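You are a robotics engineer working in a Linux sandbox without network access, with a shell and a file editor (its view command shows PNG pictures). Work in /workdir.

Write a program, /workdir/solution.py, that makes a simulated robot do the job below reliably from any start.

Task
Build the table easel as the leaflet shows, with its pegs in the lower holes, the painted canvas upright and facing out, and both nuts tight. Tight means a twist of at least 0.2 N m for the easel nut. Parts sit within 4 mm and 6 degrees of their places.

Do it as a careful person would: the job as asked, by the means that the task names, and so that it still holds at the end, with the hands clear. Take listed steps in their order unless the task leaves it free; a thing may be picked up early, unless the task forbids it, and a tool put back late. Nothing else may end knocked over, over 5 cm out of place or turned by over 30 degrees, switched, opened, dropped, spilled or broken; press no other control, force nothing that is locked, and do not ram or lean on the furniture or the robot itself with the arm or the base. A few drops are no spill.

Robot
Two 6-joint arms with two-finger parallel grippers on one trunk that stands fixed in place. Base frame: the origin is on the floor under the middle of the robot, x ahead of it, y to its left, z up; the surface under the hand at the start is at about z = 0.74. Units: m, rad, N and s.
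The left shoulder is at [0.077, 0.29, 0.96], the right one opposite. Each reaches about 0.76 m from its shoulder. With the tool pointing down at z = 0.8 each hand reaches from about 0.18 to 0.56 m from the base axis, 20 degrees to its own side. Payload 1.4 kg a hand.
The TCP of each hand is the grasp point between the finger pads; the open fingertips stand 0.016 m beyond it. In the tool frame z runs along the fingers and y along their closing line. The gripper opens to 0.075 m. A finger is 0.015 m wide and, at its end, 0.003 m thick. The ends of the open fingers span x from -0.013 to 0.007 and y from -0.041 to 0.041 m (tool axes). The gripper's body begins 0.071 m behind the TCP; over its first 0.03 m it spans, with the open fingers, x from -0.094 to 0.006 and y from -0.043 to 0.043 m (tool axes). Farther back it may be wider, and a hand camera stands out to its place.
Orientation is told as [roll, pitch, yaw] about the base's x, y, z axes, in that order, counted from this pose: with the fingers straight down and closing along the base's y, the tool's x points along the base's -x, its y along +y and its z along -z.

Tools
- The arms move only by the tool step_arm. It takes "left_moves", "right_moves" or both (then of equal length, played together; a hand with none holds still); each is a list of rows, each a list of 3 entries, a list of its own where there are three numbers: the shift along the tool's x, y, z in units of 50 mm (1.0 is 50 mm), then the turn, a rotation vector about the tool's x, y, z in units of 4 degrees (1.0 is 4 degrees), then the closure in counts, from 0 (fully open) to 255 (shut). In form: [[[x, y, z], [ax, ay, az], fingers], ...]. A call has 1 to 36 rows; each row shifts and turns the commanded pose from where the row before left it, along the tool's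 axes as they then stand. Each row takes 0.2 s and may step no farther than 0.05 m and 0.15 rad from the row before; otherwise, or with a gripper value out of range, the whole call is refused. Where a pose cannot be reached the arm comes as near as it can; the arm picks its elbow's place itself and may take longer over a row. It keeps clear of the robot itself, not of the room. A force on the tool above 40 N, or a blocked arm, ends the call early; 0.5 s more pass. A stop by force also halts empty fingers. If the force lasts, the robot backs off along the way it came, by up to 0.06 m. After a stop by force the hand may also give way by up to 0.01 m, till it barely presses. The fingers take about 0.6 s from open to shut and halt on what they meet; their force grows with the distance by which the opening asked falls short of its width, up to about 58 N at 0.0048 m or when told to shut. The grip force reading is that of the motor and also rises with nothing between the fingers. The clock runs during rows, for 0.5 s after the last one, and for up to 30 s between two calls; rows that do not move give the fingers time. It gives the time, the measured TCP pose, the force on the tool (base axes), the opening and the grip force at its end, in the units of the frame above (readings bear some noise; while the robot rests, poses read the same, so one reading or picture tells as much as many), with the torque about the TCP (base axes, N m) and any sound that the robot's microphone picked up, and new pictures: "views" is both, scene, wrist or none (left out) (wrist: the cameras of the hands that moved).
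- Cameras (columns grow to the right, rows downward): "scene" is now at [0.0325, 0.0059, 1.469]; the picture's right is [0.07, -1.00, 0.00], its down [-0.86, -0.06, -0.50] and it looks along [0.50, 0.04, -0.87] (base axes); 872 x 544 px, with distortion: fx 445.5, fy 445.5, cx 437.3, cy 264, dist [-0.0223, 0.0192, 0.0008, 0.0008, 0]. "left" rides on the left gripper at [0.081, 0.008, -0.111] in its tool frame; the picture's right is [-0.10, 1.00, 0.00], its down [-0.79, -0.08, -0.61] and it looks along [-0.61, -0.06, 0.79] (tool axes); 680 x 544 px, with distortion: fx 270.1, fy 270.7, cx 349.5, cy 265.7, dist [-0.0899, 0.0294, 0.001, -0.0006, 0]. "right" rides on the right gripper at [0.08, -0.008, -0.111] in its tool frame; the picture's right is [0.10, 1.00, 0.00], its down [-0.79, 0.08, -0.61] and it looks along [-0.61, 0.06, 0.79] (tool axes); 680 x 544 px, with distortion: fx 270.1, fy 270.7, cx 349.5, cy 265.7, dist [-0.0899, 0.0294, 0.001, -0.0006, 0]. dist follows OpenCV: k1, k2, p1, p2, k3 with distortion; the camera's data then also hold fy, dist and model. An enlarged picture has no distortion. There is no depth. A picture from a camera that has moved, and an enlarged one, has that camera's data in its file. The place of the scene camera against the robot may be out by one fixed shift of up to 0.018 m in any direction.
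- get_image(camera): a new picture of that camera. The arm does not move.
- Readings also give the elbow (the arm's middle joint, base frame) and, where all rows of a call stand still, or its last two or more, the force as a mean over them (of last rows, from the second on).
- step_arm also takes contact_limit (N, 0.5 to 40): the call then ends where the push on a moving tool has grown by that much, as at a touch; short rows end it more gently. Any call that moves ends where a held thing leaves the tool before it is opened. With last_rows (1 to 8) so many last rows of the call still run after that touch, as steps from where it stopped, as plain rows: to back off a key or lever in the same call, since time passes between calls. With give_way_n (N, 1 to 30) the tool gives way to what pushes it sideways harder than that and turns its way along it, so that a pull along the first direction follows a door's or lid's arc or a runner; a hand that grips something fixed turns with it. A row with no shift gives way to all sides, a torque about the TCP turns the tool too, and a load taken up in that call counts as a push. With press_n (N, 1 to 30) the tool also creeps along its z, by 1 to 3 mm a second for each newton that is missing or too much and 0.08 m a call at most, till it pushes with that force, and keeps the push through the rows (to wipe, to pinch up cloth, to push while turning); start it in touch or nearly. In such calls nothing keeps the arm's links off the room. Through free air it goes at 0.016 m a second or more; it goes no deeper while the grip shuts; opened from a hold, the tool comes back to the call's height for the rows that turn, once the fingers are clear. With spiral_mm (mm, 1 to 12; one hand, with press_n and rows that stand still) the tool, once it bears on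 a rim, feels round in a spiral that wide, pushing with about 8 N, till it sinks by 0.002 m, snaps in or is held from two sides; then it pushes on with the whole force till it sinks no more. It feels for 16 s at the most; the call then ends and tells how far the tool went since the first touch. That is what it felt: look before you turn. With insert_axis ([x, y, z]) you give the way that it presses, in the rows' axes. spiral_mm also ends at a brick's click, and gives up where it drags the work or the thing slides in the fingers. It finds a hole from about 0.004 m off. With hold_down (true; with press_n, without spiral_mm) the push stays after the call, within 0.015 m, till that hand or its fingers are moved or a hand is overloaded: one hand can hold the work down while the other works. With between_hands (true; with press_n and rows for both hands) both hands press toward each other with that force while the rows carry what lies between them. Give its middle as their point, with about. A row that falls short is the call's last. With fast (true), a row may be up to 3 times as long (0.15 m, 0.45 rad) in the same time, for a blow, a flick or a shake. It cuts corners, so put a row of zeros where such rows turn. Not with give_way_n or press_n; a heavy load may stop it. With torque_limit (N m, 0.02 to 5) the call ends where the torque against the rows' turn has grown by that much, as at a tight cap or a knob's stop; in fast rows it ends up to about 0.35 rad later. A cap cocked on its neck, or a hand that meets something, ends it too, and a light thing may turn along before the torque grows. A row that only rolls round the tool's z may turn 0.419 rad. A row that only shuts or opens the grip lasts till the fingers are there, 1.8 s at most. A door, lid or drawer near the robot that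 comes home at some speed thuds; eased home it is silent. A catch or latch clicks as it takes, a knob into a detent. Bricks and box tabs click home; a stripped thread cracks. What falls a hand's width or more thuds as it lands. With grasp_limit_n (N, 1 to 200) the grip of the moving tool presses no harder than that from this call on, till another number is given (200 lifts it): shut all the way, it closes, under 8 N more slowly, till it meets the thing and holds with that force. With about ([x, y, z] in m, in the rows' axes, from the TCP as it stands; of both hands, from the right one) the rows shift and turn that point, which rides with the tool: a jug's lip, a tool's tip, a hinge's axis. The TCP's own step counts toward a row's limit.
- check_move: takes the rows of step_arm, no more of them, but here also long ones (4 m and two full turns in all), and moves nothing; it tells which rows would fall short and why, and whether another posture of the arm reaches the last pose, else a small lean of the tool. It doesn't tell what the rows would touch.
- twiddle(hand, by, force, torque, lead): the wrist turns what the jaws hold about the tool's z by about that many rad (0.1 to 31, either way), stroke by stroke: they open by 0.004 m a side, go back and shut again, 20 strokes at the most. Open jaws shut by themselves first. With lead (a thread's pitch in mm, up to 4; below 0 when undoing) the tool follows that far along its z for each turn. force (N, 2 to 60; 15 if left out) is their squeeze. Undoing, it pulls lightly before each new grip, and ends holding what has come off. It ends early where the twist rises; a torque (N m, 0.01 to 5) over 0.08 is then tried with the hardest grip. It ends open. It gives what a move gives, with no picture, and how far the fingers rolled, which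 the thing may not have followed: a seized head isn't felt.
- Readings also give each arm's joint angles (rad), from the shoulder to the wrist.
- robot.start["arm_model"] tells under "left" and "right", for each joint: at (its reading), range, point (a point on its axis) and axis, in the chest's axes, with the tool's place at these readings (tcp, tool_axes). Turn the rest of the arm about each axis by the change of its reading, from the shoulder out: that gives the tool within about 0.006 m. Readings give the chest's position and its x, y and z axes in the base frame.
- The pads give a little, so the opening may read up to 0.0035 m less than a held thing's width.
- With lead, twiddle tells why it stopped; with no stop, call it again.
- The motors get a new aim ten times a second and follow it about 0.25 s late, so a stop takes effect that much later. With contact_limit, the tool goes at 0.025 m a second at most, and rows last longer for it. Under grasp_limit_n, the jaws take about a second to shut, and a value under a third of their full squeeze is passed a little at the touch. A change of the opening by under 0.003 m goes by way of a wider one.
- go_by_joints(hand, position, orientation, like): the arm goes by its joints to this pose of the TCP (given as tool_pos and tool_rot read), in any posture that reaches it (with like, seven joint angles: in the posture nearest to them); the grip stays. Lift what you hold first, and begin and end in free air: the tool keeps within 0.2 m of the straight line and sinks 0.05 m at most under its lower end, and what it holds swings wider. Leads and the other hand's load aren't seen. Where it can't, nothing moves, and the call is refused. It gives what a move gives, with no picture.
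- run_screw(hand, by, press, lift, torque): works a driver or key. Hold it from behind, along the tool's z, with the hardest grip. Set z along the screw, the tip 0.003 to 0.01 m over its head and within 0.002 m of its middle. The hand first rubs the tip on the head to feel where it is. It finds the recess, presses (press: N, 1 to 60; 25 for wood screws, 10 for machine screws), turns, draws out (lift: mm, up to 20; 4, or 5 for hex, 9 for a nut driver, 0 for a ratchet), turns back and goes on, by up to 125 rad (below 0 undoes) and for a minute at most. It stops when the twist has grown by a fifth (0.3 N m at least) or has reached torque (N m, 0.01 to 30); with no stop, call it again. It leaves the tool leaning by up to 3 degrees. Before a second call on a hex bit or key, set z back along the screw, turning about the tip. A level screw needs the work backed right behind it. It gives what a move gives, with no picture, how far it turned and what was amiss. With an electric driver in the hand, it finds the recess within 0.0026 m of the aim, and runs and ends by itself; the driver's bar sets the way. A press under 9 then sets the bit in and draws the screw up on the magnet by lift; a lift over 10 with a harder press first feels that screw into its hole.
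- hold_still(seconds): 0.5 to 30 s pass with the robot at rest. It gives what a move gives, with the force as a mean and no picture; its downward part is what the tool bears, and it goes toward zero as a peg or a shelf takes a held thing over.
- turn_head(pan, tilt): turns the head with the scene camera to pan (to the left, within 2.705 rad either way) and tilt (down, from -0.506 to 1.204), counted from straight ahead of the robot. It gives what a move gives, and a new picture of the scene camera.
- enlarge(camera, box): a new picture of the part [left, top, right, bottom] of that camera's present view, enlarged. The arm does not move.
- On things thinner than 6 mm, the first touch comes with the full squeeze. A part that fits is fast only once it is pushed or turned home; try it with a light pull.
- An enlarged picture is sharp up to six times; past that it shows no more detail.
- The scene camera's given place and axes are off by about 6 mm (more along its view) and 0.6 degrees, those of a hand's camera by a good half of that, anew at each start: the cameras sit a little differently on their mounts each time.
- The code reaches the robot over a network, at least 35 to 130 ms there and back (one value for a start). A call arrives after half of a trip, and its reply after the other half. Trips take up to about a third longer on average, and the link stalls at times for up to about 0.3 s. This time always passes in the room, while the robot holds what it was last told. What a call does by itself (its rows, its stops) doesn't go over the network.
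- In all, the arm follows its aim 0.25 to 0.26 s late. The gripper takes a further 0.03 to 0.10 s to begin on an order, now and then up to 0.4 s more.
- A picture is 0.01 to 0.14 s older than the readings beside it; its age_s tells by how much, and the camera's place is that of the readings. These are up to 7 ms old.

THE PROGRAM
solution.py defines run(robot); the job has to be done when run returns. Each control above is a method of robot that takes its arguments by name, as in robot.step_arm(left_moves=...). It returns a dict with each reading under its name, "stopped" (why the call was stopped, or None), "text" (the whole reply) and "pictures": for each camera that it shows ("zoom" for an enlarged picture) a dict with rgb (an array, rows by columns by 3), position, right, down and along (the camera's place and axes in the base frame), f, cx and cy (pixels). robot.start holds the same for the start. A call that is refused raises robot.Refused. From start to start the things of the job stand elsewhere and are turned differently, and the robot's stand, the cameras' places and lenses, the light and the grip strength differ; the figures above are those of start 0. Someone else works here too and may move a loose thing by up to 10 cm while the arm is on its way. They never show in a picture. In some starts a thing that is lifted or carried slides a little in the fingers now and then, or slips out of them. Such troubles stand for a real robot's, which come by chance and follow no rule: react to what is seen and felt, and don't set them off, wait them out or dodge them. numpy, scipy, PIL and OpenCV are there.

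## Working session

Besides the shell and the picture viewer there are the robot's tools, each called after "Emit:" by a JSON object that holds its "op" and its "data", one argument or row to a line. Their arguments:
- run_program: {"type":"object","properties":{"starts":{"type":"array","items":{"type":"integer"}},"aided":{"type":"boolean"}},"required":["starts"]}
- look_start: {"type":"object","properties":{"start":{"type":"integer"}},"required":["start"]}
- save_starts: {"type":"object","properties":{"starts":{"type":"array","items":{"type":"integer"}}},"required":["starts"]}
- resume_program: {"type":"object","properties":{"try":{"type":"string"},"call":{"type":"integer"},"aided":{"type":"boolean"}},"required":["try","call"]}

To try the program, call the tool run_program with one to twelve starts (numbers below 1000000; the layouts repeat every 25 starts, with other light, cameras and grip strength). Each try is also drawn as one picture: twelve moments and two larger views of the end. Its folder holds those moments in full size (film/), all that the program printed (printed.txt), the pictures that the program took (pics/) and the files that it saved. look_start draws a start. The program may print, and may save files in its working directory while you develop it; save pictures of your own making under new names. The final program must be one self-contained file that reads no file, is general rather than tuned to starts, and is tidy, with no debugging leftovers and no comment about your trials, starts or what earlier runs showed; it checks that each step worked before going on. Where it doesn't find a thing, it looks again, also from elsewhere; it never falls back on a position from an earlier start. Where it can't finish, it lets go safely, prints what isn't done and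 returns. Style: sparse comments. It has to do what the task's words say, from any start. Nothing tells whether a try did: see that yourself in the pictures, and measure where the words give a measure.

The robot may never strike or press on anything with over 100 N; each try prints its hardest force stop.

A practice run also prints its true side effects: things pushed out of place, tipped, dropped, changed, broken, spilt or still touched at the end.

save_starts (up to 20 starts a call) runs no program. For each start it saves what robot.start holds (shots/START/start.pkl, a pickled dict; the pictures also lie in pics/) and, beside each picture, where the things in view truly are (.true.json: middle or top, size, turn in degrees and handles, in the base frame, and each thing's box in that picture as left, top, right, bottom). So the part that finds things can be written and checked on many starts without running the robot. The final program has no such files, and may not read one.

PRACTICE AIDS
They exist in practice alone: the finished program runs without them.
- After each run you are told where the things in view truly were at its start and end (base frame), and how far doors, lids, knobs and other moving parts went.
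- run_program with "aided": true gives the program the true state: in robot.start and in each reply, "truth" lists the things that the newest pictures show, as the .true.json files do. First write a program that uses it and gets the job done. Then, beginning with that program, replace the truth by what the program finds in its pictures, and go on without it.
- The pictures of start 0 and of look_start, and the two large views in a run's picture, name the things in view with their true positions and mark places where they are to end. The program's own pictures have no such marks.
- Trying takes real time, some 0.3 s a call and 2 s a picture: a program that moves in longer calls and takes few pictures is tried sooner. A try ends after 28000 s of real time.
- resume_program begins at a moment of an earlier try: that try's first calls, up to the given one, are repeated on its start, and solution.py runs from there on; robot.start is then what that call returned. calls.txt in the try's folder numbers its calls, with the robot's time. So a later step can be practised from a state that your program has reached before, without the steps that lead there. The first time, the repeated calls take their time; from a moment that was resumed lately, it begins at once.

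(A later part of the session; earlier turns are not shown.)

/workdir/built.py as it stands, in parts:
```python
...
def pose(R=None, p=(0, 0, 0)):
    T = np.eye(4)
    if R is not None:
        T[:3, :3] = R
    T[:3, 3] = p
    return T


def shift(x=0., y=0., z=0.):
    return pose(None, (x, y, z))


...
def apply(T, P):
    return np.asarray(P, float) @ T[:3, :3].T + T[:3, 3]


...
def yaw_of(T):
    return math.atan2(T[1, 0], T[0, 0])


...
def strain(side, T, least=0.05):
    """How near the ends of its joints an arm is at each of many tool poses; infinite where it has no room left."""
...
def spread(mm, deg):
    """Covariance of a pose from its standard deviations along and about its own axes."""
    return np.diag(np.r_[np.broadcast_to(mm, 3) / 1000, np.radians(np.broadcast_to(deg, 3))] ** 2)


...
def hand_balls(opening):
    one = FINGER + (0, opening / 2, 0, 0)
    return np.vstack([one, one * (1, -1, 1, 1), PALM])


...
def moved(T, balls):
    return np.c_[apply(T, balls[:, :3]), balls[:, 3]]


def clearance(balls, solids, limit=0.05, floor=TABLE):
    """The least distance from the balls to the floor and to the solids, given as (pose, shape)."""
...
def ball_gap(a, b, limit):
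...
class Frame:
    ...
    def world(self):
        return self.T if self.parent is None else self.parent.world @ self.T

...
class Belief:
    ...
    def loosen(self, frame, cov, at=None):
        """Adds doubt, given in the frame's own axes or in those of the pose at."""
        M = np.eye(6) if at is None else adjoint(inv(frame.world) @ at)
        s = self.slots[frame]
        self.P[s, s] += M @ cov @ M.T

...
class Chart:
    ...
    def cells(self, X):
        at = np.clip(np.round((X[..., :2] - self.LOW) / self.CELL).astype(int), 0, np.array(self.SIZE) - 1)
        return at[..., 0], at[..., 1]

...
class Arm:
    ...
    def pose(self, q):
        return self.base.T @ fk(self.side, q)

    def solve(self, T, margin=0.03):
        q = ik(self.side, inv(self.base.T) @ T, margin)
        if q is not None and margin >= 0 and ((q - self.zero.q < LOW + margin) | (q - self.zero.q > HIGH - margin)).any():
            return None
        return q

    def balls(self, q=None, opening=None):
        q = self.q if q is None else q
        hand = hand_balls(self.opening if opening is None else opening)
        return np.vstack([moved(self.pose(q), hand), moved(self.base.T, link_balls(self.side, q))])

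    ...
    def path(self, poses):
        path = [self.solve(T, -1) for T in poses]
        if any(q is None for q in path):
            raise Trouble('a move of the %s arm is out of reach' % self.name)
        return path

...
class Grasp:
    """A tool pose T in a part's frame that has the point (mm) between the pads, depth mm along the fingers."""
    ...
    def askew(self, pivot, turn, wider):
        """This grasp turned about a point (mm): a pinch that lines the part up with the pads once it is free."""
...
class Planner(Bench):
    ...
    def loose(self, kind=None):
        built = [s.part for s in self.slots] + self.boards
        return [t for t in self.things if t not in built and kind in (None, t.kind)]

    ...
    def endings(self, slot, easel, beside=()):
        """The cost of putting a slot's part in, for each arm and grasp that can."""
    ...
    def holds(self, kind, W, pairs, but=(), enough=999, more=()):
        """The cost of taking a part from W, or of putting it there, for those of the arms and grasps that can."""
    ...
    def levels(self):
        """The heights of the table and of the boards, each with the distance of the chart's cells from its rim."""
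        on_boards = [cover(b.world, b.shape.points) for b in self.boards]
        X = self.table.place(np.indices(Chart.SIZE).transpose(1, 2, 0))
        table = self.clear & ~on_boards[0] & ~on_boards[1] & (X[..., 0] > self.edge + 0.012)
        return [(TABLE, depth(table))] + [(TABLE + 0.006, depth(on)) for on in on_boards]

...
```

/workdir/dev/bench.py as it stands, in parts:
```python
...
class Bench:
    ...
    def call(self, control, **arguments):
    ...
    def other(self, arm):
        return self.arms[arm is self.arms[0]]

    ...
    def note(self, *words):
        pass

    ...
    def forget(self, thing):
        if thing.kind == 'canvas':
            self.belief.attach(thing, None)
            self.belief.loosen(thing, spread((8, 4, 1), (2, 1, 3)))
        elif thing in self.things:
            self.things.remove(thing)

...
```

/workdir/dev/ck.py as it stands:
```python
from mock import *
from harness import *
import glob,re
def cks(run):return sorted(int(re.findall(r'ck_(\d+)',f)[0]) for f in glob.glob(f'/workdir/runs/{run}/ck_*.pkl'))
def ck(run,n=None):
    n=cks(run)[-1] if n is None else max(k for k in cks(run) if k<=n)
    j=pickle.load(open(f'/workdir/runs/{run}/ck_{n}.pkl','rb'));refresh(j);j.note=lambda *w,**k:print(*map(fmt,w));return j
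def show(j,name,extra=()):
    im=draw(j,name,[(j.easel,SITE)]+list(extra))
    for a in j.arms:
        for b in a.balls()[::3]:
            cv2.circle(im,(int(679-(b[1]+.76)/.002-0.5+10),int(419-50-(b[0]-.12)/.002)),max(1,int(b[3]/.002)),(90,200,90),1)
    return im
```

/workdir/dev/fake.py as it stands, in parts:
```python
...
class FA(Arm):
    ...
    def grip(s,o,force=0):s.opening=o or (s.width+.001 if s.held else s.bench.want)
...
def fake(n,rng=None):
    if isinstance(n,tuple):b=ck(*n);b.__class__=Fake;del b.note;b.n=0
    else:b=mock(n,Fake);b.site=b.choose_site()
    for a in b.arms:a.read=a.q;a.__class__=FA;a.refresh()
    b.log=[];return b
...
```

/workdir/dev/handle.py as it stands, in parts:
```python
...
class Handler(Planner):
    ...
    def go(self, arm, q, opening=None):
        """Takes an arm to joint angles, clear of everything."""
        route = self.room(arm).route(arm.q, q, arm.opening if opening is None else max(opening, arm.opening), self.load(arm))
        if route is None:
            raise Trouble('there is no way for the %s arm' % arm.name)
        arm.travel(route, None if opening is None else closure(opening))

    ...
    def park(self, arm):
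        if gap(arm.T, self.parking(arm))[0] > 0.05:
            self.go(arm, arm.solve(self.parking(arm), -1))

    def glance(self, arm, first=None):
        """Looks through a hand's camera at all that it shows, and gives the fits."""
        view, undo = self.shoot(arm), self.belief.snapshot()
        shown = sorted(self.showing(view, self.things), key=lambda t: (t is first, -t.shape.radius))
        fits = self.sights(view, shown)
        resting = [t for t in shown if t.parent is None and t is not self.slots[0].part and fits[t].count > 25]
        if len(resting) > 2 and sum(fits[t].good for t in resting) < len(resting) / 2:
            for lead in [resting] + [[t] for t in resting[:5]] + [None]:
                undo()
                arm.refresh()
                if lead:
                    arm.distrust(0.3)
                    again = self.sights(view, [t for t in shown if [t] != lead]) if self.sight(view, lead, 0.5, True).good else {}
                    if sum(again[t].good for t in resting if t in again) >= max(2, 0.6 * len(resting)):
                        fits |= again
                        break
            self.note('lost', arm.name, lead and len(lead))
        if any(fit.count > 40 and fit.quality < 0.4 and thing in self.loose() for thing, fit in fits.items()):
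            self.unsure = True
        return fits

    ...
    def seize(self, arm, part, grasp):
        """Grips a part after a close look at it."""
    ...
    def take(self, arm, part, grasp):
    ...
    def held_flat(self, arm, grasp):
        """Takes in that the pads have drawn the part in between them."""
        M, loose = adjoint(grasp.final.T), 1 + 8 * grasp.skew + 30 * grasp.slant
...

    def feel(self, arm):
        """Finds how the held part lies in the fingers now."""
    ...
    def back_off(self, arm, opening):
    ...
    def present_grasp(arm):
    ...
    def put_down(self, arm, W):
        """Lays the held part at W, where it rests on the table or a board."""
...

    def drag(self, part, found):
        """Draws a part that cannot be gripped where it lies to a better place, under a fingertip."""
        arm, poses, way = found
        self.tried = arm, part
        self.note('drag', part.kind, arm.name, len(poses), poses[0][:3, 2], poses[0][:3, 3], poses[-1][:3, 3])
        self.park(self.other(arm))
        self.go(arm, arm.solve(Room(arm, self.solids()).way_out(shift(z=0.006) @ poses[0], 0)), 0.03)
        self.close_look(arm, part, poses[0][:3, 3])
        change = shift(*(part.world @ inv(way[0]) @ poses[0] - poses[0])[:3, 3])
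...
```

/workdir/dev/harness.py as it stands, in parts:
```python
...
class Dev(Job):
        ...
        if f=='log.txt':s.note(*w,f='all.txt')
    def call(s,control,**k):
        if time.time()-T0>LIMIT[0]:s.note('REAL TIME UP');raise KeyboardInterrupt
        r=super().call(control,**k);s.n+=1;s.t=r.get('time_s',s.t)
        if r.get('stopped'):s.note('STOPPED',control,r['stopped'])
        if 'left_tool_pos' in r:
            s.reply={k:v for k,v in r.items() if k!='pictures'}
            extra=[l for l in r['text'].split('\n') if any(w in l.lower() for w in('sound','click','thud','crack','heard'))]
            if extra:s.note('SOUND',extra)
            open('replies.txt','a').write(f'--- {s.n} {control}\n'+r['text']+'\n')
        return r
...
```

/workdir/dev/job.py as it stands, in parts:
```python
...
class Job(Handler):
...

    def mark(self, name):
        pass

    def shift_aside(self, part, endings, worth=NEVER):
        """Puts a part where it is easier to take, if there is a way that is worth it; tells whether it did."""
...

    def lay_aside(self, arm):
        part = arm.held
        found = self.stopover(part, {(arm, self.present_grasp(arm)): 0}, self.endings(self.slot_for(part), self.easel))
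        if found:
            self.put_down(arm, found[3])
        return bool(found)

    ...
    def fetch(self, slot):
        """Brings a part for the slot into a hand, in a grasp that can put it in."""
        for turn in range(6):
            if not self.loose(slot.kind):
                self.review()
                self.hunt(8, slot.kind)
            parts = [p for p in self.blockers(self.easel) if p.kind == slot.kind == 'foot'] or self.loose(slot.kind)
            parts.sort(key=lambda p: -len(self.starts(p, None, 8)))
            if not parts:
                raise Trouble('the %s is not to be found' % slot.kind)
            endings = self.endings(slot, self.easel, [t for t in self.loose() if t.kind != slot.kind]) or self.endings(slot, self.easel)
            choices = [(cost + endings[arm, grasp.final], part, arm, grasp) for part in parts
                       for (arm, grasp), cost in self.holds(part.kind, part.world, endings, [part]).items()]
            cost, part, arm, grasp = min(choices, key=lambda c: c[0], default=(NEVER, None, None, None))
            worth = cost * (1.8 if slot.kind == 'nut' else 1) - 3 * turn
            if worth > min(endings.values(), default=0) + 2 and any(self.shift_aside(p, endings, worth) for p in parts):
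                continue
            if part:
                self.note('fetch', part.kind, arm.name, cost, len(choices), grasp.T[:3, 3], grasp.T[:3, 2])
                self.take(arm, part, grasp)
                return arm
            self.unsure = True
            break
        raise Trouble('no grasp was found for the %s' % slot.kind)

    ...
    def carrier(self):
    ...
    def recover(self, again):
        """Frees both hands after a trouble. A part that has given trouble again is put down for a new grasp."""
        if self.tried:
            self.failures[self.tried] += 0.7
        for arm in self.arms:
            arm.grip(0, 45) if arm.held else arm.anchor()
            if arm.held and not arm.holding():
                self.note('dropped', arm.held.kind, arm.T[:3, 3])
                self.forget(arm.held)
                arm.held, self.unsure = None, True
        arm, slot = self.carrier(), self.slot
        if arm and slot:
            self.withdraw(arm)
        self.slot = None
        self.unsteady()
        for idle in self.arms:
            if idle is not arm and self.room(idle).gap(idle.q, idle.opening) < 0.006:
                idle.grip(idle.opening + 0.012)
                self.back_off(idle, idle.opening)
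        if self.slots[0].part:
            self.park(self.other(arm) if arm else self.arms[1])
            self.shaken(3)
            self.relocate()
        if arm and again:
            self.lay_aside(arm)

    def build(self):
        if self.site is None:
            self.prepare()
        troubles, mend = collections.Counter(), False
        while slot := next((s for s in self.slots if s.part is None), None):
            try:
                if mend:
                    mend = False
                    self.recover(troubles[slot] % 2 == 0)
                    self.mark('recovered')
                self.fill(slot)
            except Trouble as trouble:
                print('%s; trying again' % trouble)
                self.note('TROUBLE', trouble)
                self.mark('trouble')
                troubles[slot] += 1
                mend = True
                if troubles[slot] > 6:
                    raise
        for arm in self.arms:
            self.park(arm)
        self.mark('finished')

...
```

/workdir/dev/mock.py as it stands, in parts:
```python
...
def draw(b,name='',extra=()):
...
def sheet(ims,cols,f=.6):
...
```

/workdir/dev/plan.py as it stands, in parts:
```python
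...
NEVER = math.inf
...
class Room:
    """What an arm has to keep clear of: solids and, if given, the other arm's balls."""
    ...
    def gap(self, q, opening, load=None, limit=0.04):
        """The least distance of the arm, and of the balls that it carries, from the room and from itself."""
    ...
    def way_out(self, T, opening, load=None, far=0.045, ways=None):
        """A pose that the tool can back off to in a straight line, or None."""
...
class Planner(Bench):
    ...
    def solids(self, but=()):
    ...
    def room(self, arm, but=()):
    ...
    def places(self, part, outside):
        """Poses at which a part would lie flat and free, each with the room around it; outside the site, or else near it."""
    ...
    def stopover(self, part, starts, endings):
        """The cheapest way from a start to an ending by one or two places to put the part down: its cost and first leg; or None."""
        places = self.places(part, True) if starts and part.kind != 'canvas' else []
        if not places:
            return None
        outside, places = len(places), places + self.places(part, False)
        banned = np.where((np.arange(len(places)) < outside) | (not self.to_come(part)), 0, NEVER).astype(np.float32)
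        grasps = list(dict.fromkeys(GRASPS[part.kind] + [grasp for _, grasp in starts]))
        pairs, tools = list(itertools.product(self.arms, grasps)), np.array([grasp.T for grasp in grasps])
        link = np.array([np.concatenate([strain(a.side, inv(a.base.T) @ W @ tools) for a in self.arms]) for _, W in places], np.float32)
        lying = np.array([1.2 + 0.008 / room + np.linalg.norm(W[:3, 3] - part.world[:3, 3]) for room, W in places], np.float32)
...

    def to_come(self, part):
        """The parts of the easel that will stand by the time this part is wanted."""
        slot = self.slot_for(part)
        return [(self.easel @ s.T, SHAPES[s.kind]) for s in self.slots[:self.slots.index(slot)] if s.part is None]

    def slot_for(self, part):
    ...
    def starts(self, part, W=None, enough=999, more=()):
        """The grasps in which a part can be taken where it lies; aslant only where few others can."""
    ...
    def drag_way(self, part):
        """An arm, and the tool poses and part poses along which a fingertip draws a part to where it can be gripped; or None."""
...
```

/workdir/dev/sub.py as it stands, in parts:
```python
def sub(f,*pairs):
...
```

```bash
cd /workdir/dev; export OMP_NUM_THREADS=1 OPENBLAS_NUM_THREADS=1; timeout 400 python fake.py "[8,12,14,15,19,20,23,24]" > /tmp/o2 2>&1; cat /tmp/o1 /tmp/o2
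```

```text
3 OK 38s 0.43 0.11 25 as foot L 4.362|as foot L 2.692|drag nut L 4|as nut L 4.597|as rail L 3.689 slant|as ledge L 3.714|span 2.3|as nut R 3.334|span 3.3
0 OK 33s 0.43 0.11 25 as foot L 2.931|drag ledge L 9|as ledge L 4.885|span 2.5|as nut R 3.854|span 3.3
10 FAIL no grasp was found for the canvas 27s 0.50 0.07 20 as foot R 6.903|as ledge L 5.2|as nut L 4.853|drag rail R 11|TROUBLE no grasp was found for the canvas*7
9 OK 40s 0.46 -0.02 10 as nut R 4.942|drag foot R 17|as foot R 3.326|as ledge L 3.673|as nut L 4.454|span 1.8|as nut R 4.18|span 1.8
13 FAIL no grasp was found for the ledge 42s 0.43 0.15 30 as foot R 2.678|as foot R 3.116|TROUBLE no grasp was found for the ledge*7
17 FAIL no grasp was found for the canvas 25s 0.51 0.15 30 drag foot L 5|as foot R 9.009 slant|as foot L 5.976|as foot L 3.511|as foot R 3.076|as ledge L 5.181|TROUBLE no grasp was found for the canvas*7
11 FAIL no grasp was found for the canvas 24s 0.50 0.11 25 as foot L 3.316|as nut L 4.929|as ledge L 3.945|TROUBLE no grasp was found for the canvas*7
7 OK 47s 0.43 0.04 15 as foot R 2.345|as foot R 4.06|drag head R 9|as head R 4.923|as ledge L 3.611|TROUBLE a move of the R arm is out of reach*2|as nut R 4.348|span 2.1|as nut R 3.465|span 3.3
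16 OK 81s 0.43 -0.01 10 as head L 5.302|span 1.6|span 2.1
18 OK 44s 0.44 -0.02 10 as head L 2.977|as foot R 2.307|as peg R 1.995|as peg R 1.949|as nut R 4.531|span 1.6|as nut R 3.871|span 2.3
21 OK 39s 0.43 0.02 15 as foot R 2.162|as foot R 2.608|as ledge L 3.919|as nut R 4.396|span 2.1|as nut R 3.751|span 3.0
8 OK 38s 0.43 0.04 15 as foot R 2.526|as ledge R 4.037|as foot R 2.216|as nut R 4.133|span 2.1|as nut R 3.721|span 3.2
12 OK 40s 0.43 0.13 25 as nut L 3.627|as foot R 2.519|as foot L 2.908|as ledge L 3.754|fetch canvas L 3.16|as head L 3.213|span 2.5|as nut R 3.311|span 3.3
14 OK 48s 0.43 0.11 25 as foot L 2.717|as foot L 3.006|as nut R 4.479|as peg R 1.999|as ledge L 5.335|fetch canvas L 3.267|span 2.5|as nut R 3.957|span 3.3
15 OK 38s 0.44 0.10 20 as nut L 3.719|as head L 2.901|as foot R 2.604|as ledge L 3.718|span 2.1|as nut R 3.276|span 3.3
19 OK 46s 0.43 0.04 15 as foot R 2.251|as foot R 2.406|as peg R 1.997|as peg R 1.94|as head L 3.269|span 2.1|as nut R 3.64|span 3.3
the nut is not to be found; trying again
the nut is not to be found; trying again
the nut is not to be found; trying again
the nut is not to be found; trying again
the nut is not to be found; trying again
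the nut is not to be found; trying again
the nut is not to be found; trying again
20 FAIL the nut is not to be found 40s 0.43 0.04 15 as foot R 2.804|as ledge R 4.092|as foot R 2.175|as peg R 1.974|as peg R 1.941|as head L 2.855|as nut R 4.13|span 2.3|TROUBLE the nut is not to be found*7
23 OK 39s 0.43 0.11 25 as ledge L 3.816|as nut L 3.586|as foot R 2.627|span 2.5|as nut R 3.579|span 3.3
a move of the right arm is out of reach; trying again
a move of the right arm is out of reach; trying again
24 OK 36s 0.43 0.04 20 as head R 4.1|as foot R 2.448|as ledge L 3.61|TROUBLE a move of the R arm is out of reach*2|span 2.1|as nut R 3.922|span 3.2
```

```bash
cd /workdir/dev; export OMP_NUM_THREADS=1 OPENBLAS_NUM_THREADS=1; pkill -f fake.py
cat > /tmp/c1.py <<'EOF'
import sys;sys.path.insert(0,'/workdir/dev')
from fake import *
ims=[]
for n in (10,17,11,13):
    b=fake(n);slot=b.slots[8];c=b.loose('canvas')[0]
    ims.append(draw(b,n,[(b.site@s.T,SHAPES[s.kind]) for s in b.slots[:3]]))
    print(n,b.site[:2,3],math.degrees(yaw_of(b.site)),'canvas',c.world[:3,3],math.degrees(yaw_of(c.world)))
    def nm(a,g):
        k=GRASPS['canvas'].index(g.final);return '%s x%d c%d t%d'%(a.name[0],(-84,-30,-15,0,15,30,84)[k//30],(1,-1)[k//15%2],-70+10*(k%15))+(' s%d'%math.degrees(g.skew) if g.skew else '')
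    E=b.endings(slot,b.site);print(' end',[nm(*k) for k in E])
    S=b.holds('canvas',c.world,[(a,g) for a in b.arms for g in GRASPS['canvas']],b.loose());print(' start',sorted({nm(a,g.final) for a,g in S}))
sheet(ims,2,.8)
EOF
python /tmp/c1.py
```

```text
10 [0.5  0.07] 20.0 canvas [ 0.698  -0.245   0.7455] -90.0
 end ['l x-84 c1 t-70', 'l x-84 c1 t-60', 'l x-84 c1 t-50', 'l x-84 c1 t-40', 'l x-84 c-1 t10', 'l x-84 c-1 t20', 'l x-84 c-1 t30', 'l x-84 c-1 t40', 'l x-84 c-1 t50', 'l x-84 c-1 t60', 'l x-84 c-1 t70', 'l x-15 c1 t-30', 'l x0 c1 t-30', 'l x15 c1 t-30', 'r x-84 c1 t-70', 'r x-84 c1 t-60', 'r x-84 c1 t-50', 'r x-84 c1 t-40']
 start ['r x-15 c-1 t-10', 'r x-15 c-1 t-20', 'r x-15 c-1 t-30', 'r x-15 c-1 t-40', 'r x-15 c-1 t-50', 'r x-15 c-1 t-60', 'r x-15 c-1 t0', 'r x-15 c-1 t10', 'r x-15 c-1 t20', 'r x-15 c1 t-10', 'r x-15 c1 t-20', 'r x-15 c1 t-30', 'r x-15 c1 t-40', 'r x-15 c1 t0', 'r x-15 c1 t10', 'r x-15 c1 t20', 'r x-15 c1 t30', 'r x-30 c-1 t-10', 'r x-30 c-1 t-20', 'r x-30 c-1 t-30', 'r x-30 c-1 t-40', 'r x-30 c-1 t-50', 'r x-30 c-1 t-60', 'r x-30 c-1 t0', 'r x-30 c-1 t10', 'r x-30 c1 t-10', 'r x-30 c1 t-20', 'r x-30 c1 t-30', 'r x-30 c1 t-40', 'r x-30 c1 t0', 'r x-30 c1 t10', 'r x-30 c1 t20', 'r x-84 c-1 t-10', 'r x-84 c-1 t-20', 'r x-84 c-1 t-30', 'r x-84 c-1 t0', 'r x-84 c1 t-10', 'r x-84 c1 t-20', 'r x-84 c1 t-30', 'r x-84 c1 t0', 'r x-84 c1 t10', 'r x-84 c1 t20', 'r x0 c-1 t-10', 'r x0 c-1 t-20', 'r x0 c-1 t-30', 'r x0 c-1 t-40', 'r x0 c-1 t-50', 'r x0 c-1 t-60', 'r x0 c-1 t0', 'r x0 c-1 t10', 'r x0 c-1 t20', 'r x0 c1 t-10', 'r x0 c1 t-20', 'r x0 c1 t-30', 'r x0 c1 t-40', 'r x0 c1 t0', 'r x0 c1 t10', 'r x0 c1 t20', 'r x0 c1 t30', 'r x15 c-1 t-10', 'r x15 c-1 t-20', 'r x15 c-1 t-30', 'r x15 c-1 t-40', 'r x15 c-1 t-50', 'r x15 c-1 t0', 'r x15 c-1 t10',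 'r x15 c-1 t20', 'r x15 c1 t-10', 'r x15 c1 t-20', 'r x15 c1 t-30', 'r x15 c1 t-40', 'r x15 c1 t0', 'r x15 c1 t10', 'r x15 c1 t20', 'r x15 c1 t30', 'r x30 c-1 t-10', 'r x30 c-1 t-20', 'r x30 c-1 t-30', 'r x30 c-1 t-40', 'r x30 c-1 t-50', 'r x30 c-1 t0', 'r x30 c-1 t10', 'r x30 c-1 t20', 'r x30 c1 t-10', 'r x30 c1 t-20', 'r x30 c1 t-30', 'r x30 c1 t-40', 'r x30 c1 t-50', 'r x30 c1 t0', 'r x30 c1 t10', 'r x30 c1 t20', 'r x30 c1 t30', 'r x84 c-1 t-10', 'r x84 c-1 t-20', 'r x84 c-1 t-30', 'r x84 c-1 t-40', 'r x84 c-1 t0', 'r x84 c-1 t10', 'r x84 c-1 t20', 'r x84 c1 t-10', 'r x84 c1 t-20', 'r x84 c1 t-30', 'r x84 c1 t0', 'r x84 c1 t10', 'r x84 c1 t20']
17 [0.51 0.15] 29.999999999999996 canvas [ 0.719  -0.138   0.7455] -88.0
 end ['l x-84 c1 t-70', 'l x-84 c1 t-60', 'l x-84 c1 t-50', 'l x-84 c1 t-40', 'l x-84 c-1 t10', 'l x-84 c-1 t20', 'l x-84 c-1 t30', 'l x-84 c-1 t40', 'l x-84 c-1 t50', 'l x-84 c-1 t60', 'l x-84 c-1 t70', 'l x-15 c1 t-30', 'l x-15 c1 t-20', 'l x0 c1 t-30', 'l x0 c1 t-20', 'l x15 c1 t-30', 'l x30 c1 t-30', 'r x-84 c1 t-70', 'r x-84 c1 t-60', 'r x-84 c1 t-50', 'r x-84 c1 t-40']
 start ['r x-15 c-1 t-10', 'r x-15 c-1 t-20', 'r x-15 c-1 t-30', 'r x-15 c-1 t-40', 'r x-15 c-1 t-50', 'r x-15 c1 t-10', 'r x-15 c1 t0', 'r x-15 c1 t10', 'r x-15 c1 t20', 'r x-15 c1 t30', 'r x-30 c-1 t-20', 'r x-30 c-1 t-30', 'r x-30 c-1 t-40', 'r x-30 c-1 t-50', 'r x-30 c-1 t-60', 'r x-30 c1 t-10', 'r x-30 c1 t0', 'r x-30 c1 t10', 'r x-30 c1 t20', 'r x-84 c-1 t-30', 'r x-84 c1 t10', 'r x-84 c1 t20', 'r x0 c-1 t-10', 'r x0 c-1 t-20', 'r x0 c-1 t-30', 'r x0 c-1 t-40', 'r x0 c-1 t-50', 'r x0 c1 t-10', 'r x0 c1 t0', 'r x0 c1 t10', 'r x0 c1 t20', 'r x0 c1 t30', 'r x15 c-1 t-10', 'r x15 c-1 t-20', 'r x15 c-1 t-30', 'r x15 c-1 t-40', 'r x15 c-1 t-50', 'r x15 c1 t-10', 'r x15 c1 t-20', 'r x15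 c1 t0', 'r x15 c1 t10', 'r x15 c1 t20', 'r x15 c1 t30', 'r x30 c-1 t-10', 'r x30 c-1 t-20', 'r x30 c-1 t-30', 'r x30 c-1 t-40', 'r x30 c-1 t-50', 'r x30 c-1 t0', 'r x30 c1 t-10', 'r x30 c1 t-20', 'r x30 c1 t0', 'r x30 c1 t10', 'r x30 c1 t20', 'r x30 c1 t30', 'r x84 c-1 t-10', 'r x84 c-1 t-20', 'r x84 c-1 t-30', 'r x84 c-1 t-40', 'r x84 c-1 t-50', 'r x84 c-1 t0', 'r x84 c-1 t10', 'r x84 c1 t-10', 'r x84 c1 t-20', 'r x84 c1 t-30', 'r x84 c1 t0', 'r x84 c1 t10', 'r x84 c1 t20']
11 [0.5  0.11] 25.0 canvas [ 0.698  -0.195   0.7455] -90.0
 end ['l x-84 c1 t-70', 'l x-84 c1 t-60', 'l x-84 c1 t-50', 'l x-84 c1 t-40', 'l x-84 c-1 t10', 'l x-84 c-1 t20', 'l x-84 c-1 t30', 'l x-84 c-1 t40', 'l x-84 c-1 t50', 'l x-84 c-1 t60', 'l x-84 c-1 t70', 'l x-15 c1 t-30', 'l x-15 c1 t-20', 'l x0 c1 t-30', 'l x0 c1 t-20', 'l x15 c1 t-30', 'l x30 c1 t-30', 'r x-84 c1 t-70', 'r x-84 c1 t-60', 'r x-84 c1 t-50', 'r x-84 c1 t-40']
 start ['r x-15 c-1 t-10', 'r x-15 c-1 t-20', 'r x-15 c-1 t-30', 'r x-15 c-1 t-40', 'r x-15 c-1 t-50', 'r x-15 c-1 t-60', 'r x-15 c-1 t0', 'r x-15 c-1 t10', 'r x-15 c1 t-10', 'r x-15 c1 t-20', 'r x-15 c1 t-30', 'r x-15 c1 t0', 'r x-15 c1 t10', 'r x-15 c1 t20', 'r x-15 c1 t30', 'r x-30 c-1 t-10', 'r x-30 c-1 t-20', 'r x-30 c-1 t-30', 'r x-30 c-1 t-40', 'r x-30 c-1 t-50', 'r x-30 c-1 t-60', 'r x-30 c-1 t0', 'r x-30 c-1 t10', 'r x-30 c1 t-10', 'r x-30 c1 t-20', 'r x-30 c1 t-30', 'r x-30 c1 t0', 'r x-30 c1 t10', 'r x-30 c1 t20', 'r x-84 c-1 t-10', 'r x-84 c-1 t-20', 'r x-84 c-1 t-30', 'r x-84 c1 t-10', 'r x-84 c1 t-20', 'r x-84 c1 t0', 'r x-84 c1 t10', 'r x-84 c1 t20', 'r x0 c-1 t-10', 'r x0 c-1 t-20', 'r x0 c-1 t-30', 'r x0 c-1 t-40', 'r x0 c-1 t-50', 'r x0 c-1 t-60', 'r x0 c-1 t0', 'r x0 c-1 t10', 'r x0 c1 t-10', 'r x0 c1 t-20', 'r x0 c1 t-30', 'r x0 c1 t0', 'r x0 c1 t10',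 'r x0 c1 t20', 'r x0 c1 t30', 'r x15 c-1 t-10', 'r x15 c-1 t-20', 'r x15 c-1 t-30', 'r x15 c-1 t-40', 'r x15 c-1 t-50', 'r x15 c-1 t-60', 'r x15 c-1 t0', 'r x15 c-1 t10', 'r x15 c1 t-10', 'r x15 c1 t-20', 'r x15 c1 t-30', 'r x15 c1 t0', 'r x15 c1 t10', 'r x15 c1 t20', 'r x15 c1 t30', 'r x30 c-1 t-10', 'r x30 c-1 t-20', 'r x30 c-1 t-30', 'r x30 c-1 t-40', 'r x30 c-1 t-50', 'r x30 c-1 t-60', 'r x30 c-1 t0', 'r x30 c-1 t10', 'r x30 c-1 t20', 'r x30 c1 t-10', 'r x30 c1 t-20', 'r x30 c1 t-30', 'r x30 c1 t-40', 'r x30 c1 t0', 'r x30 c1 t10', 'r x30 c1 t20', 'r x30 c1 t30', 'r x84 c-1 t-10', 'r x84 c-1 t-20', 'r x84 c-1 t-30', 'r x84 c-1 t-40', 'r x84 c-1 t-50', 'r x84 c-1 t0', 'r x84 c-1 t10', 'r x84 c-1 t20', 'r x84 c1 t-10', 'r x84 c1 t-20', 'r x84 c1 t-30', 'r x84 c1 t0', 'r x84 c1 t10', 'r x84 c1 t20', 'r x84 c1 t30']
13 [0.43 0.15] 29.999999999999996 canvas [ 0.605  -0.156   0.7455] -91.0
 end ['l x-84 c1 t-70', 'l x-84 c1 t-60', 'l x-84 c1 t-50', 'l x-84 c1 t-40', 'l x-84 c-1 t0', 'l x-84 c-1 t10', 'l x-84 c-1 t20', 'l x-84 c-1 t30', 'l x-84 c-1 t40', 'l x-84 c-1 t50', 'l x-84 c-1 t60', 'l x-84 c-1 t70', 'l x-30 c1 t-10', 'l x-30 c1 t0', 'l x-15 c1 t-30', 'l x-15 c1 t-20', 'l x-15 c1 t-10', 'l x-15 c1 t0', 'l x0 c1 t-30', 'l x0 c1 t-20', 'l x0 c1 t-10', 'l x0 c1 t0', 'l x15 c1 t-30', 'l x15 c1 t-20', 'l x30 c1 t-30', 'r x-84 c1 t-70', 'r x-84 c1 t-60', 'r x-84 c1 t-50', 'r x-84 c1 t-40']
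 start ['l x-15 c-1 t20', 'l x-15 c-1 t30', 'l x-15 c-1 t40', 'l x-15 c1 t-30', 'l x-15 c1 t-40', 'l x-15 c1 t-50', 'l x-15 c1 t-60', 'l x-30 c-1 t20', 'l x-30 c-1 t30', 'l x-30 c-1 t40', 'l x-30 c1 t-30', 'l x-30 c1 t-40', 'l x-30 c1 t-50', 'l x-30 c1 t-60', 'l x-30 c1 t-70', 'l x-84 c-1 t10', 'l x-84 c-1 t20', 'l x-84 c-1 t30', 'l x-84 c-1 t40', 'l x-84 c-1 t50', 'l x-84 c-1 t60', 'l x-84 c1 t-20', 'l x-84 c1 t-30', 'l x-84 c1 t-40', 'l x-84 c1 t-50', 'l x-84 c1 t-60', 'l x-84 c1 t-70', 'l x0 c-1 t30', 'l x0 c1 t-40', 'l x0 c1 t-50', 'l x0 c1 t-60', 'l x15 c-1 t30', 'l x15 c1 t-40', 'l x15 c1 t-50', 'l x15 c1 t-60', 'l x30 c1 t-50', 'l x30 c1 t-60', 'r x-15 c-1 t-10', 'r x-15 c-1 t-20', 'r x-15 c-1 t-30', 'r x-15 c-1 t-40', 'r x-15 c-1 t-50', 'r x-15 c-1 t-60', 'r x-15 c-1 t0', 'r x-15 c-1 t10', 'r x-15 c-1 t20', 'r x-15 c-1 t30', 'r x-15 c1 t-10', 'r x-15 c1 t-20', 'r x-15 c1 t0', 'r x-15 c1 t10', 'r x-15 c1 t20', 'r x-15 c1 t30', 'r x-30 c-1 t-10', 'r x-30 c-1 t-20', 'r x-30 c-1 t-30', 'r x-30 c-1 t-40', 'r x-30 c-1 t-50', 'r x-30 c-1 t-60', 'r x-30 c-1 t0', 'r x-30 c-1 t10', 'r x-30 c-1 t20', 'r x-30 c1 t-10', 'r x-30 c1 t-20', 'r x-30 c1 t0', 'r x-30 c1 t10', 'r x-30 c1 t20', 'r x-30 c1 t30', 'r x-84 c-1 t-10', 'r x-84 c-1 t-20', 'r x-84 c-1 t-30', 'r x-84 c-1 t0', 'r x-84 c-1 t10', 'r x-84 c1 t-10', 'r x-84 c1 t0', 'r x-84 c1 t10', 'r x-84 c1 t20', 'r x-84 c1 t30', 'r x0 c-1 t-10', 'r x0 c-1 t-20', 'r x0 c-1 t-30', 'r x0 c-1 t-40', 'r x0 c-1 t-50', 'r x0 c-1 t-60', 'r x0 c-1 t0', 'r x0 c-1 t10', 'r x0 c-1 t20', 'r x0 c-1 t30', 'r x0 c1 t-10', 'r x0 c1 t-20', 'r x0 c1 t0', 'r x0 c1 t10', 'r x0 c1 t20', 'r x0 c1 t30', 'r x0 c1 t40', 'r x15 c-1 t-10', 'r x15 c-1 t-20', 'r x15 c-1 t-30', 'r x15 c-1 t-40', 'r x15 c-1 t-50', 'r x15 c-1 t-60', 'r x15 c-1 t0', 'r x15 c-1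 t10', 'r x15 c-1 t20', 'r x15 c-1 t30', 'r x15 c1 t-10', 'r x15 c1 t-20', 'r x15 c1 t-30', 'r x15 c1 t0', 'r x15 c1 t10', 'r x15 c1 t20', 'r x15 c1 t30', 'r x15 c1 t40', 'r x15 c1 t50', 'r x30 c-1 t-10', 'r x30 c-1 t-20', 'r x30 c-1 t-30', 'r x30 c-1 t-40', 'r x30 c-1 t-50', 'r x30 c-1 t-60', 'r x30 c-1 t-70', 'r x30 c-1 t0', 'r x30 c-1 t10', 'r x30 c-1 t20', 'r x30 c-1 t30', 'r x30 c1 t-10', 'r x30 c1 t-20', 'r x30 c1 t-30', 'r x30 c1 t0', 'r x30 c1 t10', 'r x30 c1 t20', 'r x30 c1 t30', 'r x30 c1 t40', 'r x30 c1 t50', 'r x30 c1 t60', 'r x84 c-1 t-10', 'r x84 c-1 t-20', 'r x84 c-1 t-30', 'r x84 c-1 t-40', 'r x84 c-1 t-50', 'r x84 c-1 t-60', 'r x84 c-1 t0', 'r x84 c-1 t10', 'r x84 c-1 t20', 'r x84 c-1 t30', 'r x84 c1 t-10', 'r x84 c1 t-20', 'r x84 c1 t-30', 'r x84 c1 t0', 'r x84 c1 t10', 'r x84 c1 t20', 'r x84 c1 t30', 'r x84 c1 t40', 'r x84 c1 t50', 'r x84 c1 t60']
```

View /workdir/pics/s.png

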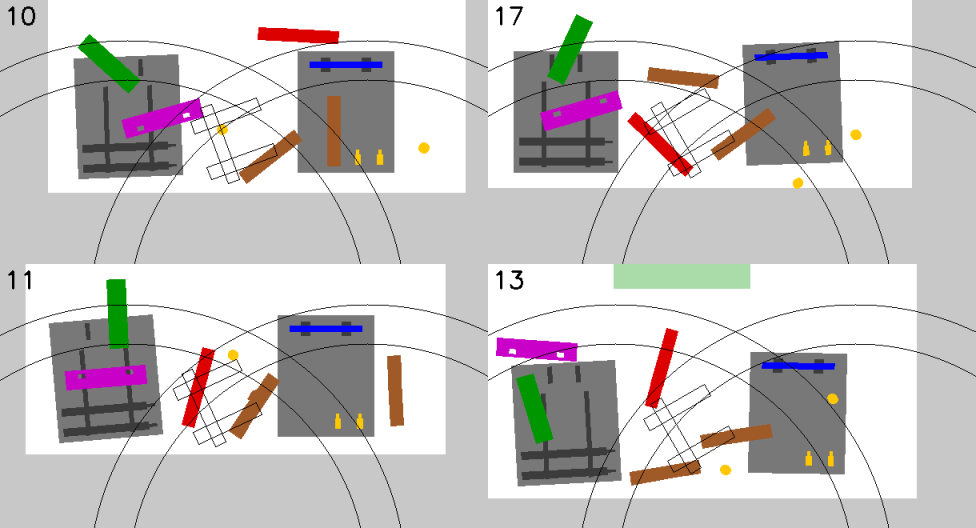

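```bash
cd /workdir/dev; export OMP_NUM_THREADS=1 OPENBLAS_NUM_THREADS=1
cat > /tmp/c2.py <<'EOF'
import sys;sys.path.insert(0,'/workdir/dev')
from fake import *
G=GRASPS['canvas'];G[:]=[];nm={}
for x,z in ((-84,122),(-84,114),(-84,95),(-80,114),(-36,114),(-15,114),(15,114)):
  for c in (1,-1):
    for a in range(-70,41,5):
      g=Grasp((x,0,z),c*EY,-EZ,a,14,abs(x)/100,8,10);G.append(g);nm[g]='%d,%d c%d t%d'%(x,z,c,a)
      PINCHES[g]=[g.askew((0,0,117),b*EX,8+b*.35) for b in (8,16,24,32,38,44,50)]
for n in eval(sys.argv[1]):
    b=fake(n);slot=b.slots[8];c=b.loose('canvas')[0]
    S=b.holds('canvas',c.world,[(a,g) for a in b.arms for g in GRASPS['canvas']],b.loose());S2={}
    for (a,g),v in S.items():S2[a,g.final]=min(S2.get((a,g.final),99),v)
    G0=list(G);G[:]=list({g for a,g in S2})
    inside=b.levels()[0][1];soles=np.vstack([apply(T, SKIN['foot'][::4, :3]) for T in FEET] + [SKIN['rail'][::4, :3] * 0.9])
    print(n,b.site[:2,3],math.degrees(yaw_of(b.site)))
    for dy in (0,-.02,-.04,-.06):
      for psi in (0,10,20,30):
        site=pose(rz(math.radians(psi)),b.site[:3,3]+(0,dy,0));room=inside[b.table.cells(apply(site,soles))].min()
        E=b.endings(slot,site);M=sorted((E[k]+S2[k],k[0].name[0]+nm[k[1]]) for k in E if k in S2)
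        print('  dy',dy,'psi',psi,'room %.3f'%room,len(M),['%.1f %s'%m for m in M[:4]])
    G[:]=G0
EOF
(python /tmp/c2.py [17] > /tmp/o1 &  python /tmp/c2.py [10] >/tmp/o2; wait); cat /tmp/o1 /tmp/o2
```

```text
17 [0.51 0.15] 29.999999999999996
  dy 0 psi 0 room 0.019 0 []
  dy 0 psi 10 room 0.019 0 []
  dy 0 psi 20 room 0.019 0 []
  dy 0 psi 30 room 0.021 0 []
  dy -0.02 psi 0 room 0.019 0 []
  dy -0.02 psi 10 room 0.019 0 []
  dy -0.02 psi 20 room 0.011 0 []
  dy -0.02 psi 30 room 0.010 0 []
  dy -0.04 psi 0 room 0.010 0 []
  dy -0.04 psi 10 room 0.002 0 []
  dy -0.04 psi 20 room 0.000 0 []
  dy -0.04 psi 30 room 0.000 0 []
  dy -0.06 psi 0 room 0.000 0 []
  dy -0.06 psi 10 room 0.000 0 []
  dy -0.06 psi 20 room 0.000 0 []
  dy -0.06 psi 30 room 0.000 0 []
10 [0.5  0.07] 20.0
  dy 0 psi 0 room 0.021 1 ['4.7 r-84,122 c1 t-35']
  dy 0 psi 10 room 0.021 1 ['4.7 r-84,122 c1 t-35']
  dy 0 psi 20 room 0.021 1 ['4.7 r-84,122 c1 t-35']
  dy 0 psi 30 room 0.013 1 ['4.6 r-84,122 c1 t-35']
  dy -0.02 psi 0 room 0.021 1 ['4.7 r-84,122 c1 t-35']
  dy -0.02 psi 10 room 0.021 1 ['4.7 r-84,122 c1 t-35']
  dy -0.02 psi 20 room 0.021 3 ['3.1 r-15,114 c1 t-30', '3.2 r15,114 c1 t-35', '4.6 r-84,122 c1 t-35']
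  dy -0.02 psi 30 room 0.023 3 ['3.1 r-15,114 c1 t-30', '3.2 r15,114 c1 t-35', '4.6 r-84,122 c1 t-35']
  dy -0.04 psi 0 room 0.021 1 ['4.7 r-84,122 c1 t-35']
  dy -0.04 psi 10 room 0.019 3 ['3.1 r-15,114 c1 t-30', '3.2 r15,114 c1 t-35', '4.6 r-84,122 c1 t-35']
  dy -0.04 psi 20 room 0.011 3 ['3.0 r-15,114 c1 t-30', '3.1 r15,114 c1 t-35', '4.6 r-84,122 c1 t-35']
  dy -0.04 psi 30 room 0.010 3 ['3.0 r-15,114 c1 t-30', '3.1 r15,114 c1 t-35', '4.6 r-84,122 c1 t-35']
  dy -0.06 psi 0 room 0.011 3 ['3.1 r-15,114 c1 t-30', '3.2 r15,114 c1 t-35', '4.7 r-84,122 c1 t-35']
  dy -0.06 psi 10 room 0.000 3 ['3.0 r-15,114 c1 t-30', '3.1 r15,114 c1 t-35', '4.6 r-84,122 c1 t-35']
  dy -0.06 psi 20 room 0.000 5 ['2.9 r-15,114 c1 t-25', '3.0 r-15,114 c1 t-30', '3.1 r15,114 c1 t-30', '3.1 r15,114 c1 t-35']
  dy -0.06 psi 30 room 0.000 5 ['2.9 r-15,114 c1 t-25', '3.0 r-15,114 c1 t-30', '3.1 r15,114 c1 t-30', '3.1 r15,114 c1 t-35']
```

```bash
cd /workdir/dev; export OMP_NUM_THREADS=1 OPENBLAS_NUM_THREADS=1
cat > /tmp/e2.py <<'EOF'
import sys;sys.path.insert(0,'/workdir/dev')
from sub import sub
sub('plan.py',"""    def to_come(self, part):""",'''    def meeting(self, part, starts, endings):
        """The cheapest way from a start to an ending by a hand-over: its cost, the giver, both grasps and the part's pose; or None."""
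        spots = np.random.default_rng(0).uniform((0.26, -0.25, 0.79, -2.4, -0.4), (0.5, 0.2, 1.0, -0.7, 0.4), (400, 5))
        poses = np.array([pose(rz(yaw) @ rx(lean), (x, y, z)) for x, y, z, yaw, lean in spots])
        around, options = self.solids([part]), []
        poses = poses[[clearance(moved(W, SKIN[part.kind]), around) > 0.03 for W in poses]]
        for (giver, first), (taker, last) in itertools.product(sorted(starts, key=starts.get)[:60], endings):
            if taker is not giver and ball_gap(moved(first.final.T, hand_balls(0.03)), moved(last.T, hand_balls(0.04)), 0.04) > 0.03:
                strains = sum(strain(a.side, inv(a.base.T) @ poses @ g.T, 0.15) for a, g in ((giver, first.final), (taker, last)))
                cost = starts[giver, first] + first.final.cost + endings[taker, last] + self.failures[taker, last] + 1
                options += [(cost + strains[k], giver, first, last, poses[k]) for k in np.argsort(strains)[:12] if strains[k] < NEVER]
        for cost, giver, first, last, W in sorted(options, key=lambda o: o[0])[:400]:
            taker, q = self.other(giver), giver.solve(W @ first.final.T)
            if q is None or Room(giver, around).gap(q, 0.03) < 0.02:
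                continue
            rooms = [Room(taker, around + [(W, part.shape)], giver.balls(q, 0.03))]
            if rooms[0].cost(W @ last.T, last.open) < NEVER and rooms[0].way_out(W @ last.T, last.open, far=0.06) is not None:
                if Room(giver, rooms[0].solids, taker.balls(taker.solve(W @ last.T), 0.03)).way_out(W @ first.final.T, 0.03) is not None:
                    return cost, giver, first, last, W
        return None

    def to_come(self, part):''',
"""            rooms = [Room(taker, around + [(W, part.shape)], giver.balls(q, 0.03))]
            if rooms[0].cost(W @ last.T, last.open) < NEVER and rooms[0].way_out(W @ last.T, last.open, far=0.06) is not None:
                if Room(giver, rooms[0].solids,""","""            room = Room(taker, around + [(W, part.shape)], giver.balls(q, 0.03))
            if room.cost(W @ last.T, last.open) < NEVER and room.way_out(W @ last.T, last.open, far=0.06) is not None:
                if Room(giver, room.solids,""",
"places = self.places(part, True) if starts and part.kind != 'canvas' else []","places = self.places(part, True) if starts else []")
sub('handle.py',"""    def drag(self, part, found):""",'''    def hand_over(self, giver, grasp, W):
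        """Holds a part out at W for the other hand to take."""
        part, taker = giver.held, self.other(giver)
        self.park(taker)
        self.go(giver, giver.path([W @ inv(part.T)])[0])
        self.feel(giver)
        self.seize(taker, part, grasp)
        giver.held = None
        giver.grip(0.03)
        self.back_off(giver, 0.03)
        self.held_flat(taker, grasp)
        self.feel(taker)
        self.park(giver)

    def drag(self, part, found):''')
sub('bench.py',"""        if thing.kind == 'canvas':
            self.belief.attach""","""        if any(arm.held is thing for arm in self.arms):
            self.belief.loosen(thing, spread(3, 2))
        elif thing.kind == 'canvas':
            self.belief.attach""")
sub('job.py',"""                self.forget(arm.held)
                arm.held, self.unsure = None, True""","""                lost, arm.held, self.unsure = arm.held, None, True
                self.forget(lost)""",
"""        found = self.stopover(part, {(arm, self.present_grasp(arm)): 0}, self.endings(self.slot_for(part), self.easel))
        if found:
            self.put_down(arm, found[3])
        return bool(found)""","""        starts, endings = {(arm, self.present_grasp(arm)): 0}, self.endings(self.slot_for(part), self.easel)
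        found = (self.meeting if part.kind == 'canvas' else self.stopover)(part, starts, endings)
        if found:
            (self.hand_over if part.kind == 'canvas' else self.put_down)(arm, *found[3:])
        return bool(found)""",
"""    def lay_aside(self, arm):
""",'''    def lay_aside(self, arm):
        """Puts the held part down for a new grasp; the canvas, which cannot be put down, goes to the other hand."""
''',
"""            if worth > min(endings.values(), default=0) + 2 and any(self.shift_aside(p, endings, worth) for p in parts):
                continue
""","""            if slot.kind == 'canvas':
                found = self.meeting(parts[0], self.starts(parts[0]), endings)
                if found and found[0] + 0.7 < cost:
                    self.note('fetch', 'meeting', found[1].name, found[0] + 3, cost, found[4][:3, 3])
                    self.take(found[1], parts[0], found[2])
                    self.lay_aside(found[1])
                    return self.carrier()
            elif worth > min(endings.values(), default=0) + 2 and any(self.shift_aside(p, endings, worth) for p in parts):
                continue
""","""                print('%s; trying again' % trouble)
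""","""                self.report(trouble)
""","""    def mark(self, name):""","""    def report(self, trouble):
        print('Trouble: %s.' % trouble)

    def mark(self, name):""")
sub('fake.py',"    def glance(","    def report(s,t):pass\n    def glance(")
sub('harness.py',"    def call(s,","    def report(s,t):pass\n    def call(s,")
EOF
python /tmp/e2.py
cat > /tmp/c3.py <<'EOF'
import sys;sys.path.insert(0,'/workdir/dev')
from fake import *
import plan
b=fake(13);p=b.loose('ledge')[0];print(p.world[:3,3],math.degrees(yaw_of(p.world)))
old=plan.trailed;pts=[]
def tr(W,shape,spot,step):pts.append(apply(W,spot));return old(W,shape,spot,step)
plan.trailed=tr
t=time.time();r=b.drag_way(p);print(r and len(r[2]),time.time()-t,len(pts)//24)
P=np.unique(np.round(pts,2),axis=0);print(P.min(0),P.max(0),len(P))
EOF
python /tmp/c3.py & timeout 200 python fake.py "[17,10]"; wait
```

```text
[0.637  0.4986 0.7396] 86.0
None 3.4374115467071533 136
[0.62 0.2  0.75] [0.75 0.61 0.75] 358
17 OK 41s 0.51 0.15 30 drag foot L 5|as foot R 9.009 slant|as foot L 5.976|as foot L 3.511|as foot R 3.076|as ledge L 5.181|fetch meeting R 8.507|as nut R 4.311|span 2.1|as nut R 3.973|span 2.6
10 OK 39s 0.50 0.07 20 as foot R 6.903|as ledge L 5.2|as nut L 4.853|drag rail R 11|fetch meeting R 8.107|as nut L 4.555|span 1.9|as nut R 4.203|span 2.5
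```

```bash
cd /workdir/dev; export OMP_NUM_THREADS=1 OPENBLAS_NUM_THREADS=1
cat > /tmp/c3.py <<'EOF'
import sys;sys.path.insert(0,'/workdir/dev')
from fake import *
import plan
ims=[]
for mode in (0,1):
  b=fake(13);p=b.loose('ledge')[0];r=b.loose('rail')[0]
  r.T=b.site.copy();b.slots[0].part=r
  for f in b.loose('foot'):b.things.remove(f)
  if mode:b.things.remove(r)
  old=trailed;pts=[]
  def tr(W,shape,spot,step):pts.append(apply(W,spot));return old(W,shape,spot,step)
  plan.trailed=tr
  t=time.time();r=b.drag_way(p);print(r and len(r[2]),time.time()-t,len(pts)//24)
  P=np.unique(np.round(pts,2),axis=0);print(P.min(0),P.max(0),len(P))
  im=draw(b,13,[(W,p.shape) for W in r[2][::3]] if r else [(shift(*x),SHAPES['peg']) for x in P[::2]]);ims.append(im)
sheet(ims,2,.8)
EOF
python /tmp/c3.py
```

```text
20 4.006645441055298 178
[0.55 0.07 0.75] [0.73 0.61 0.75] 484
20 3.6213717460632324 178
[0.55 0.07 0.75] [0.73 0.61 0.75] 484
```

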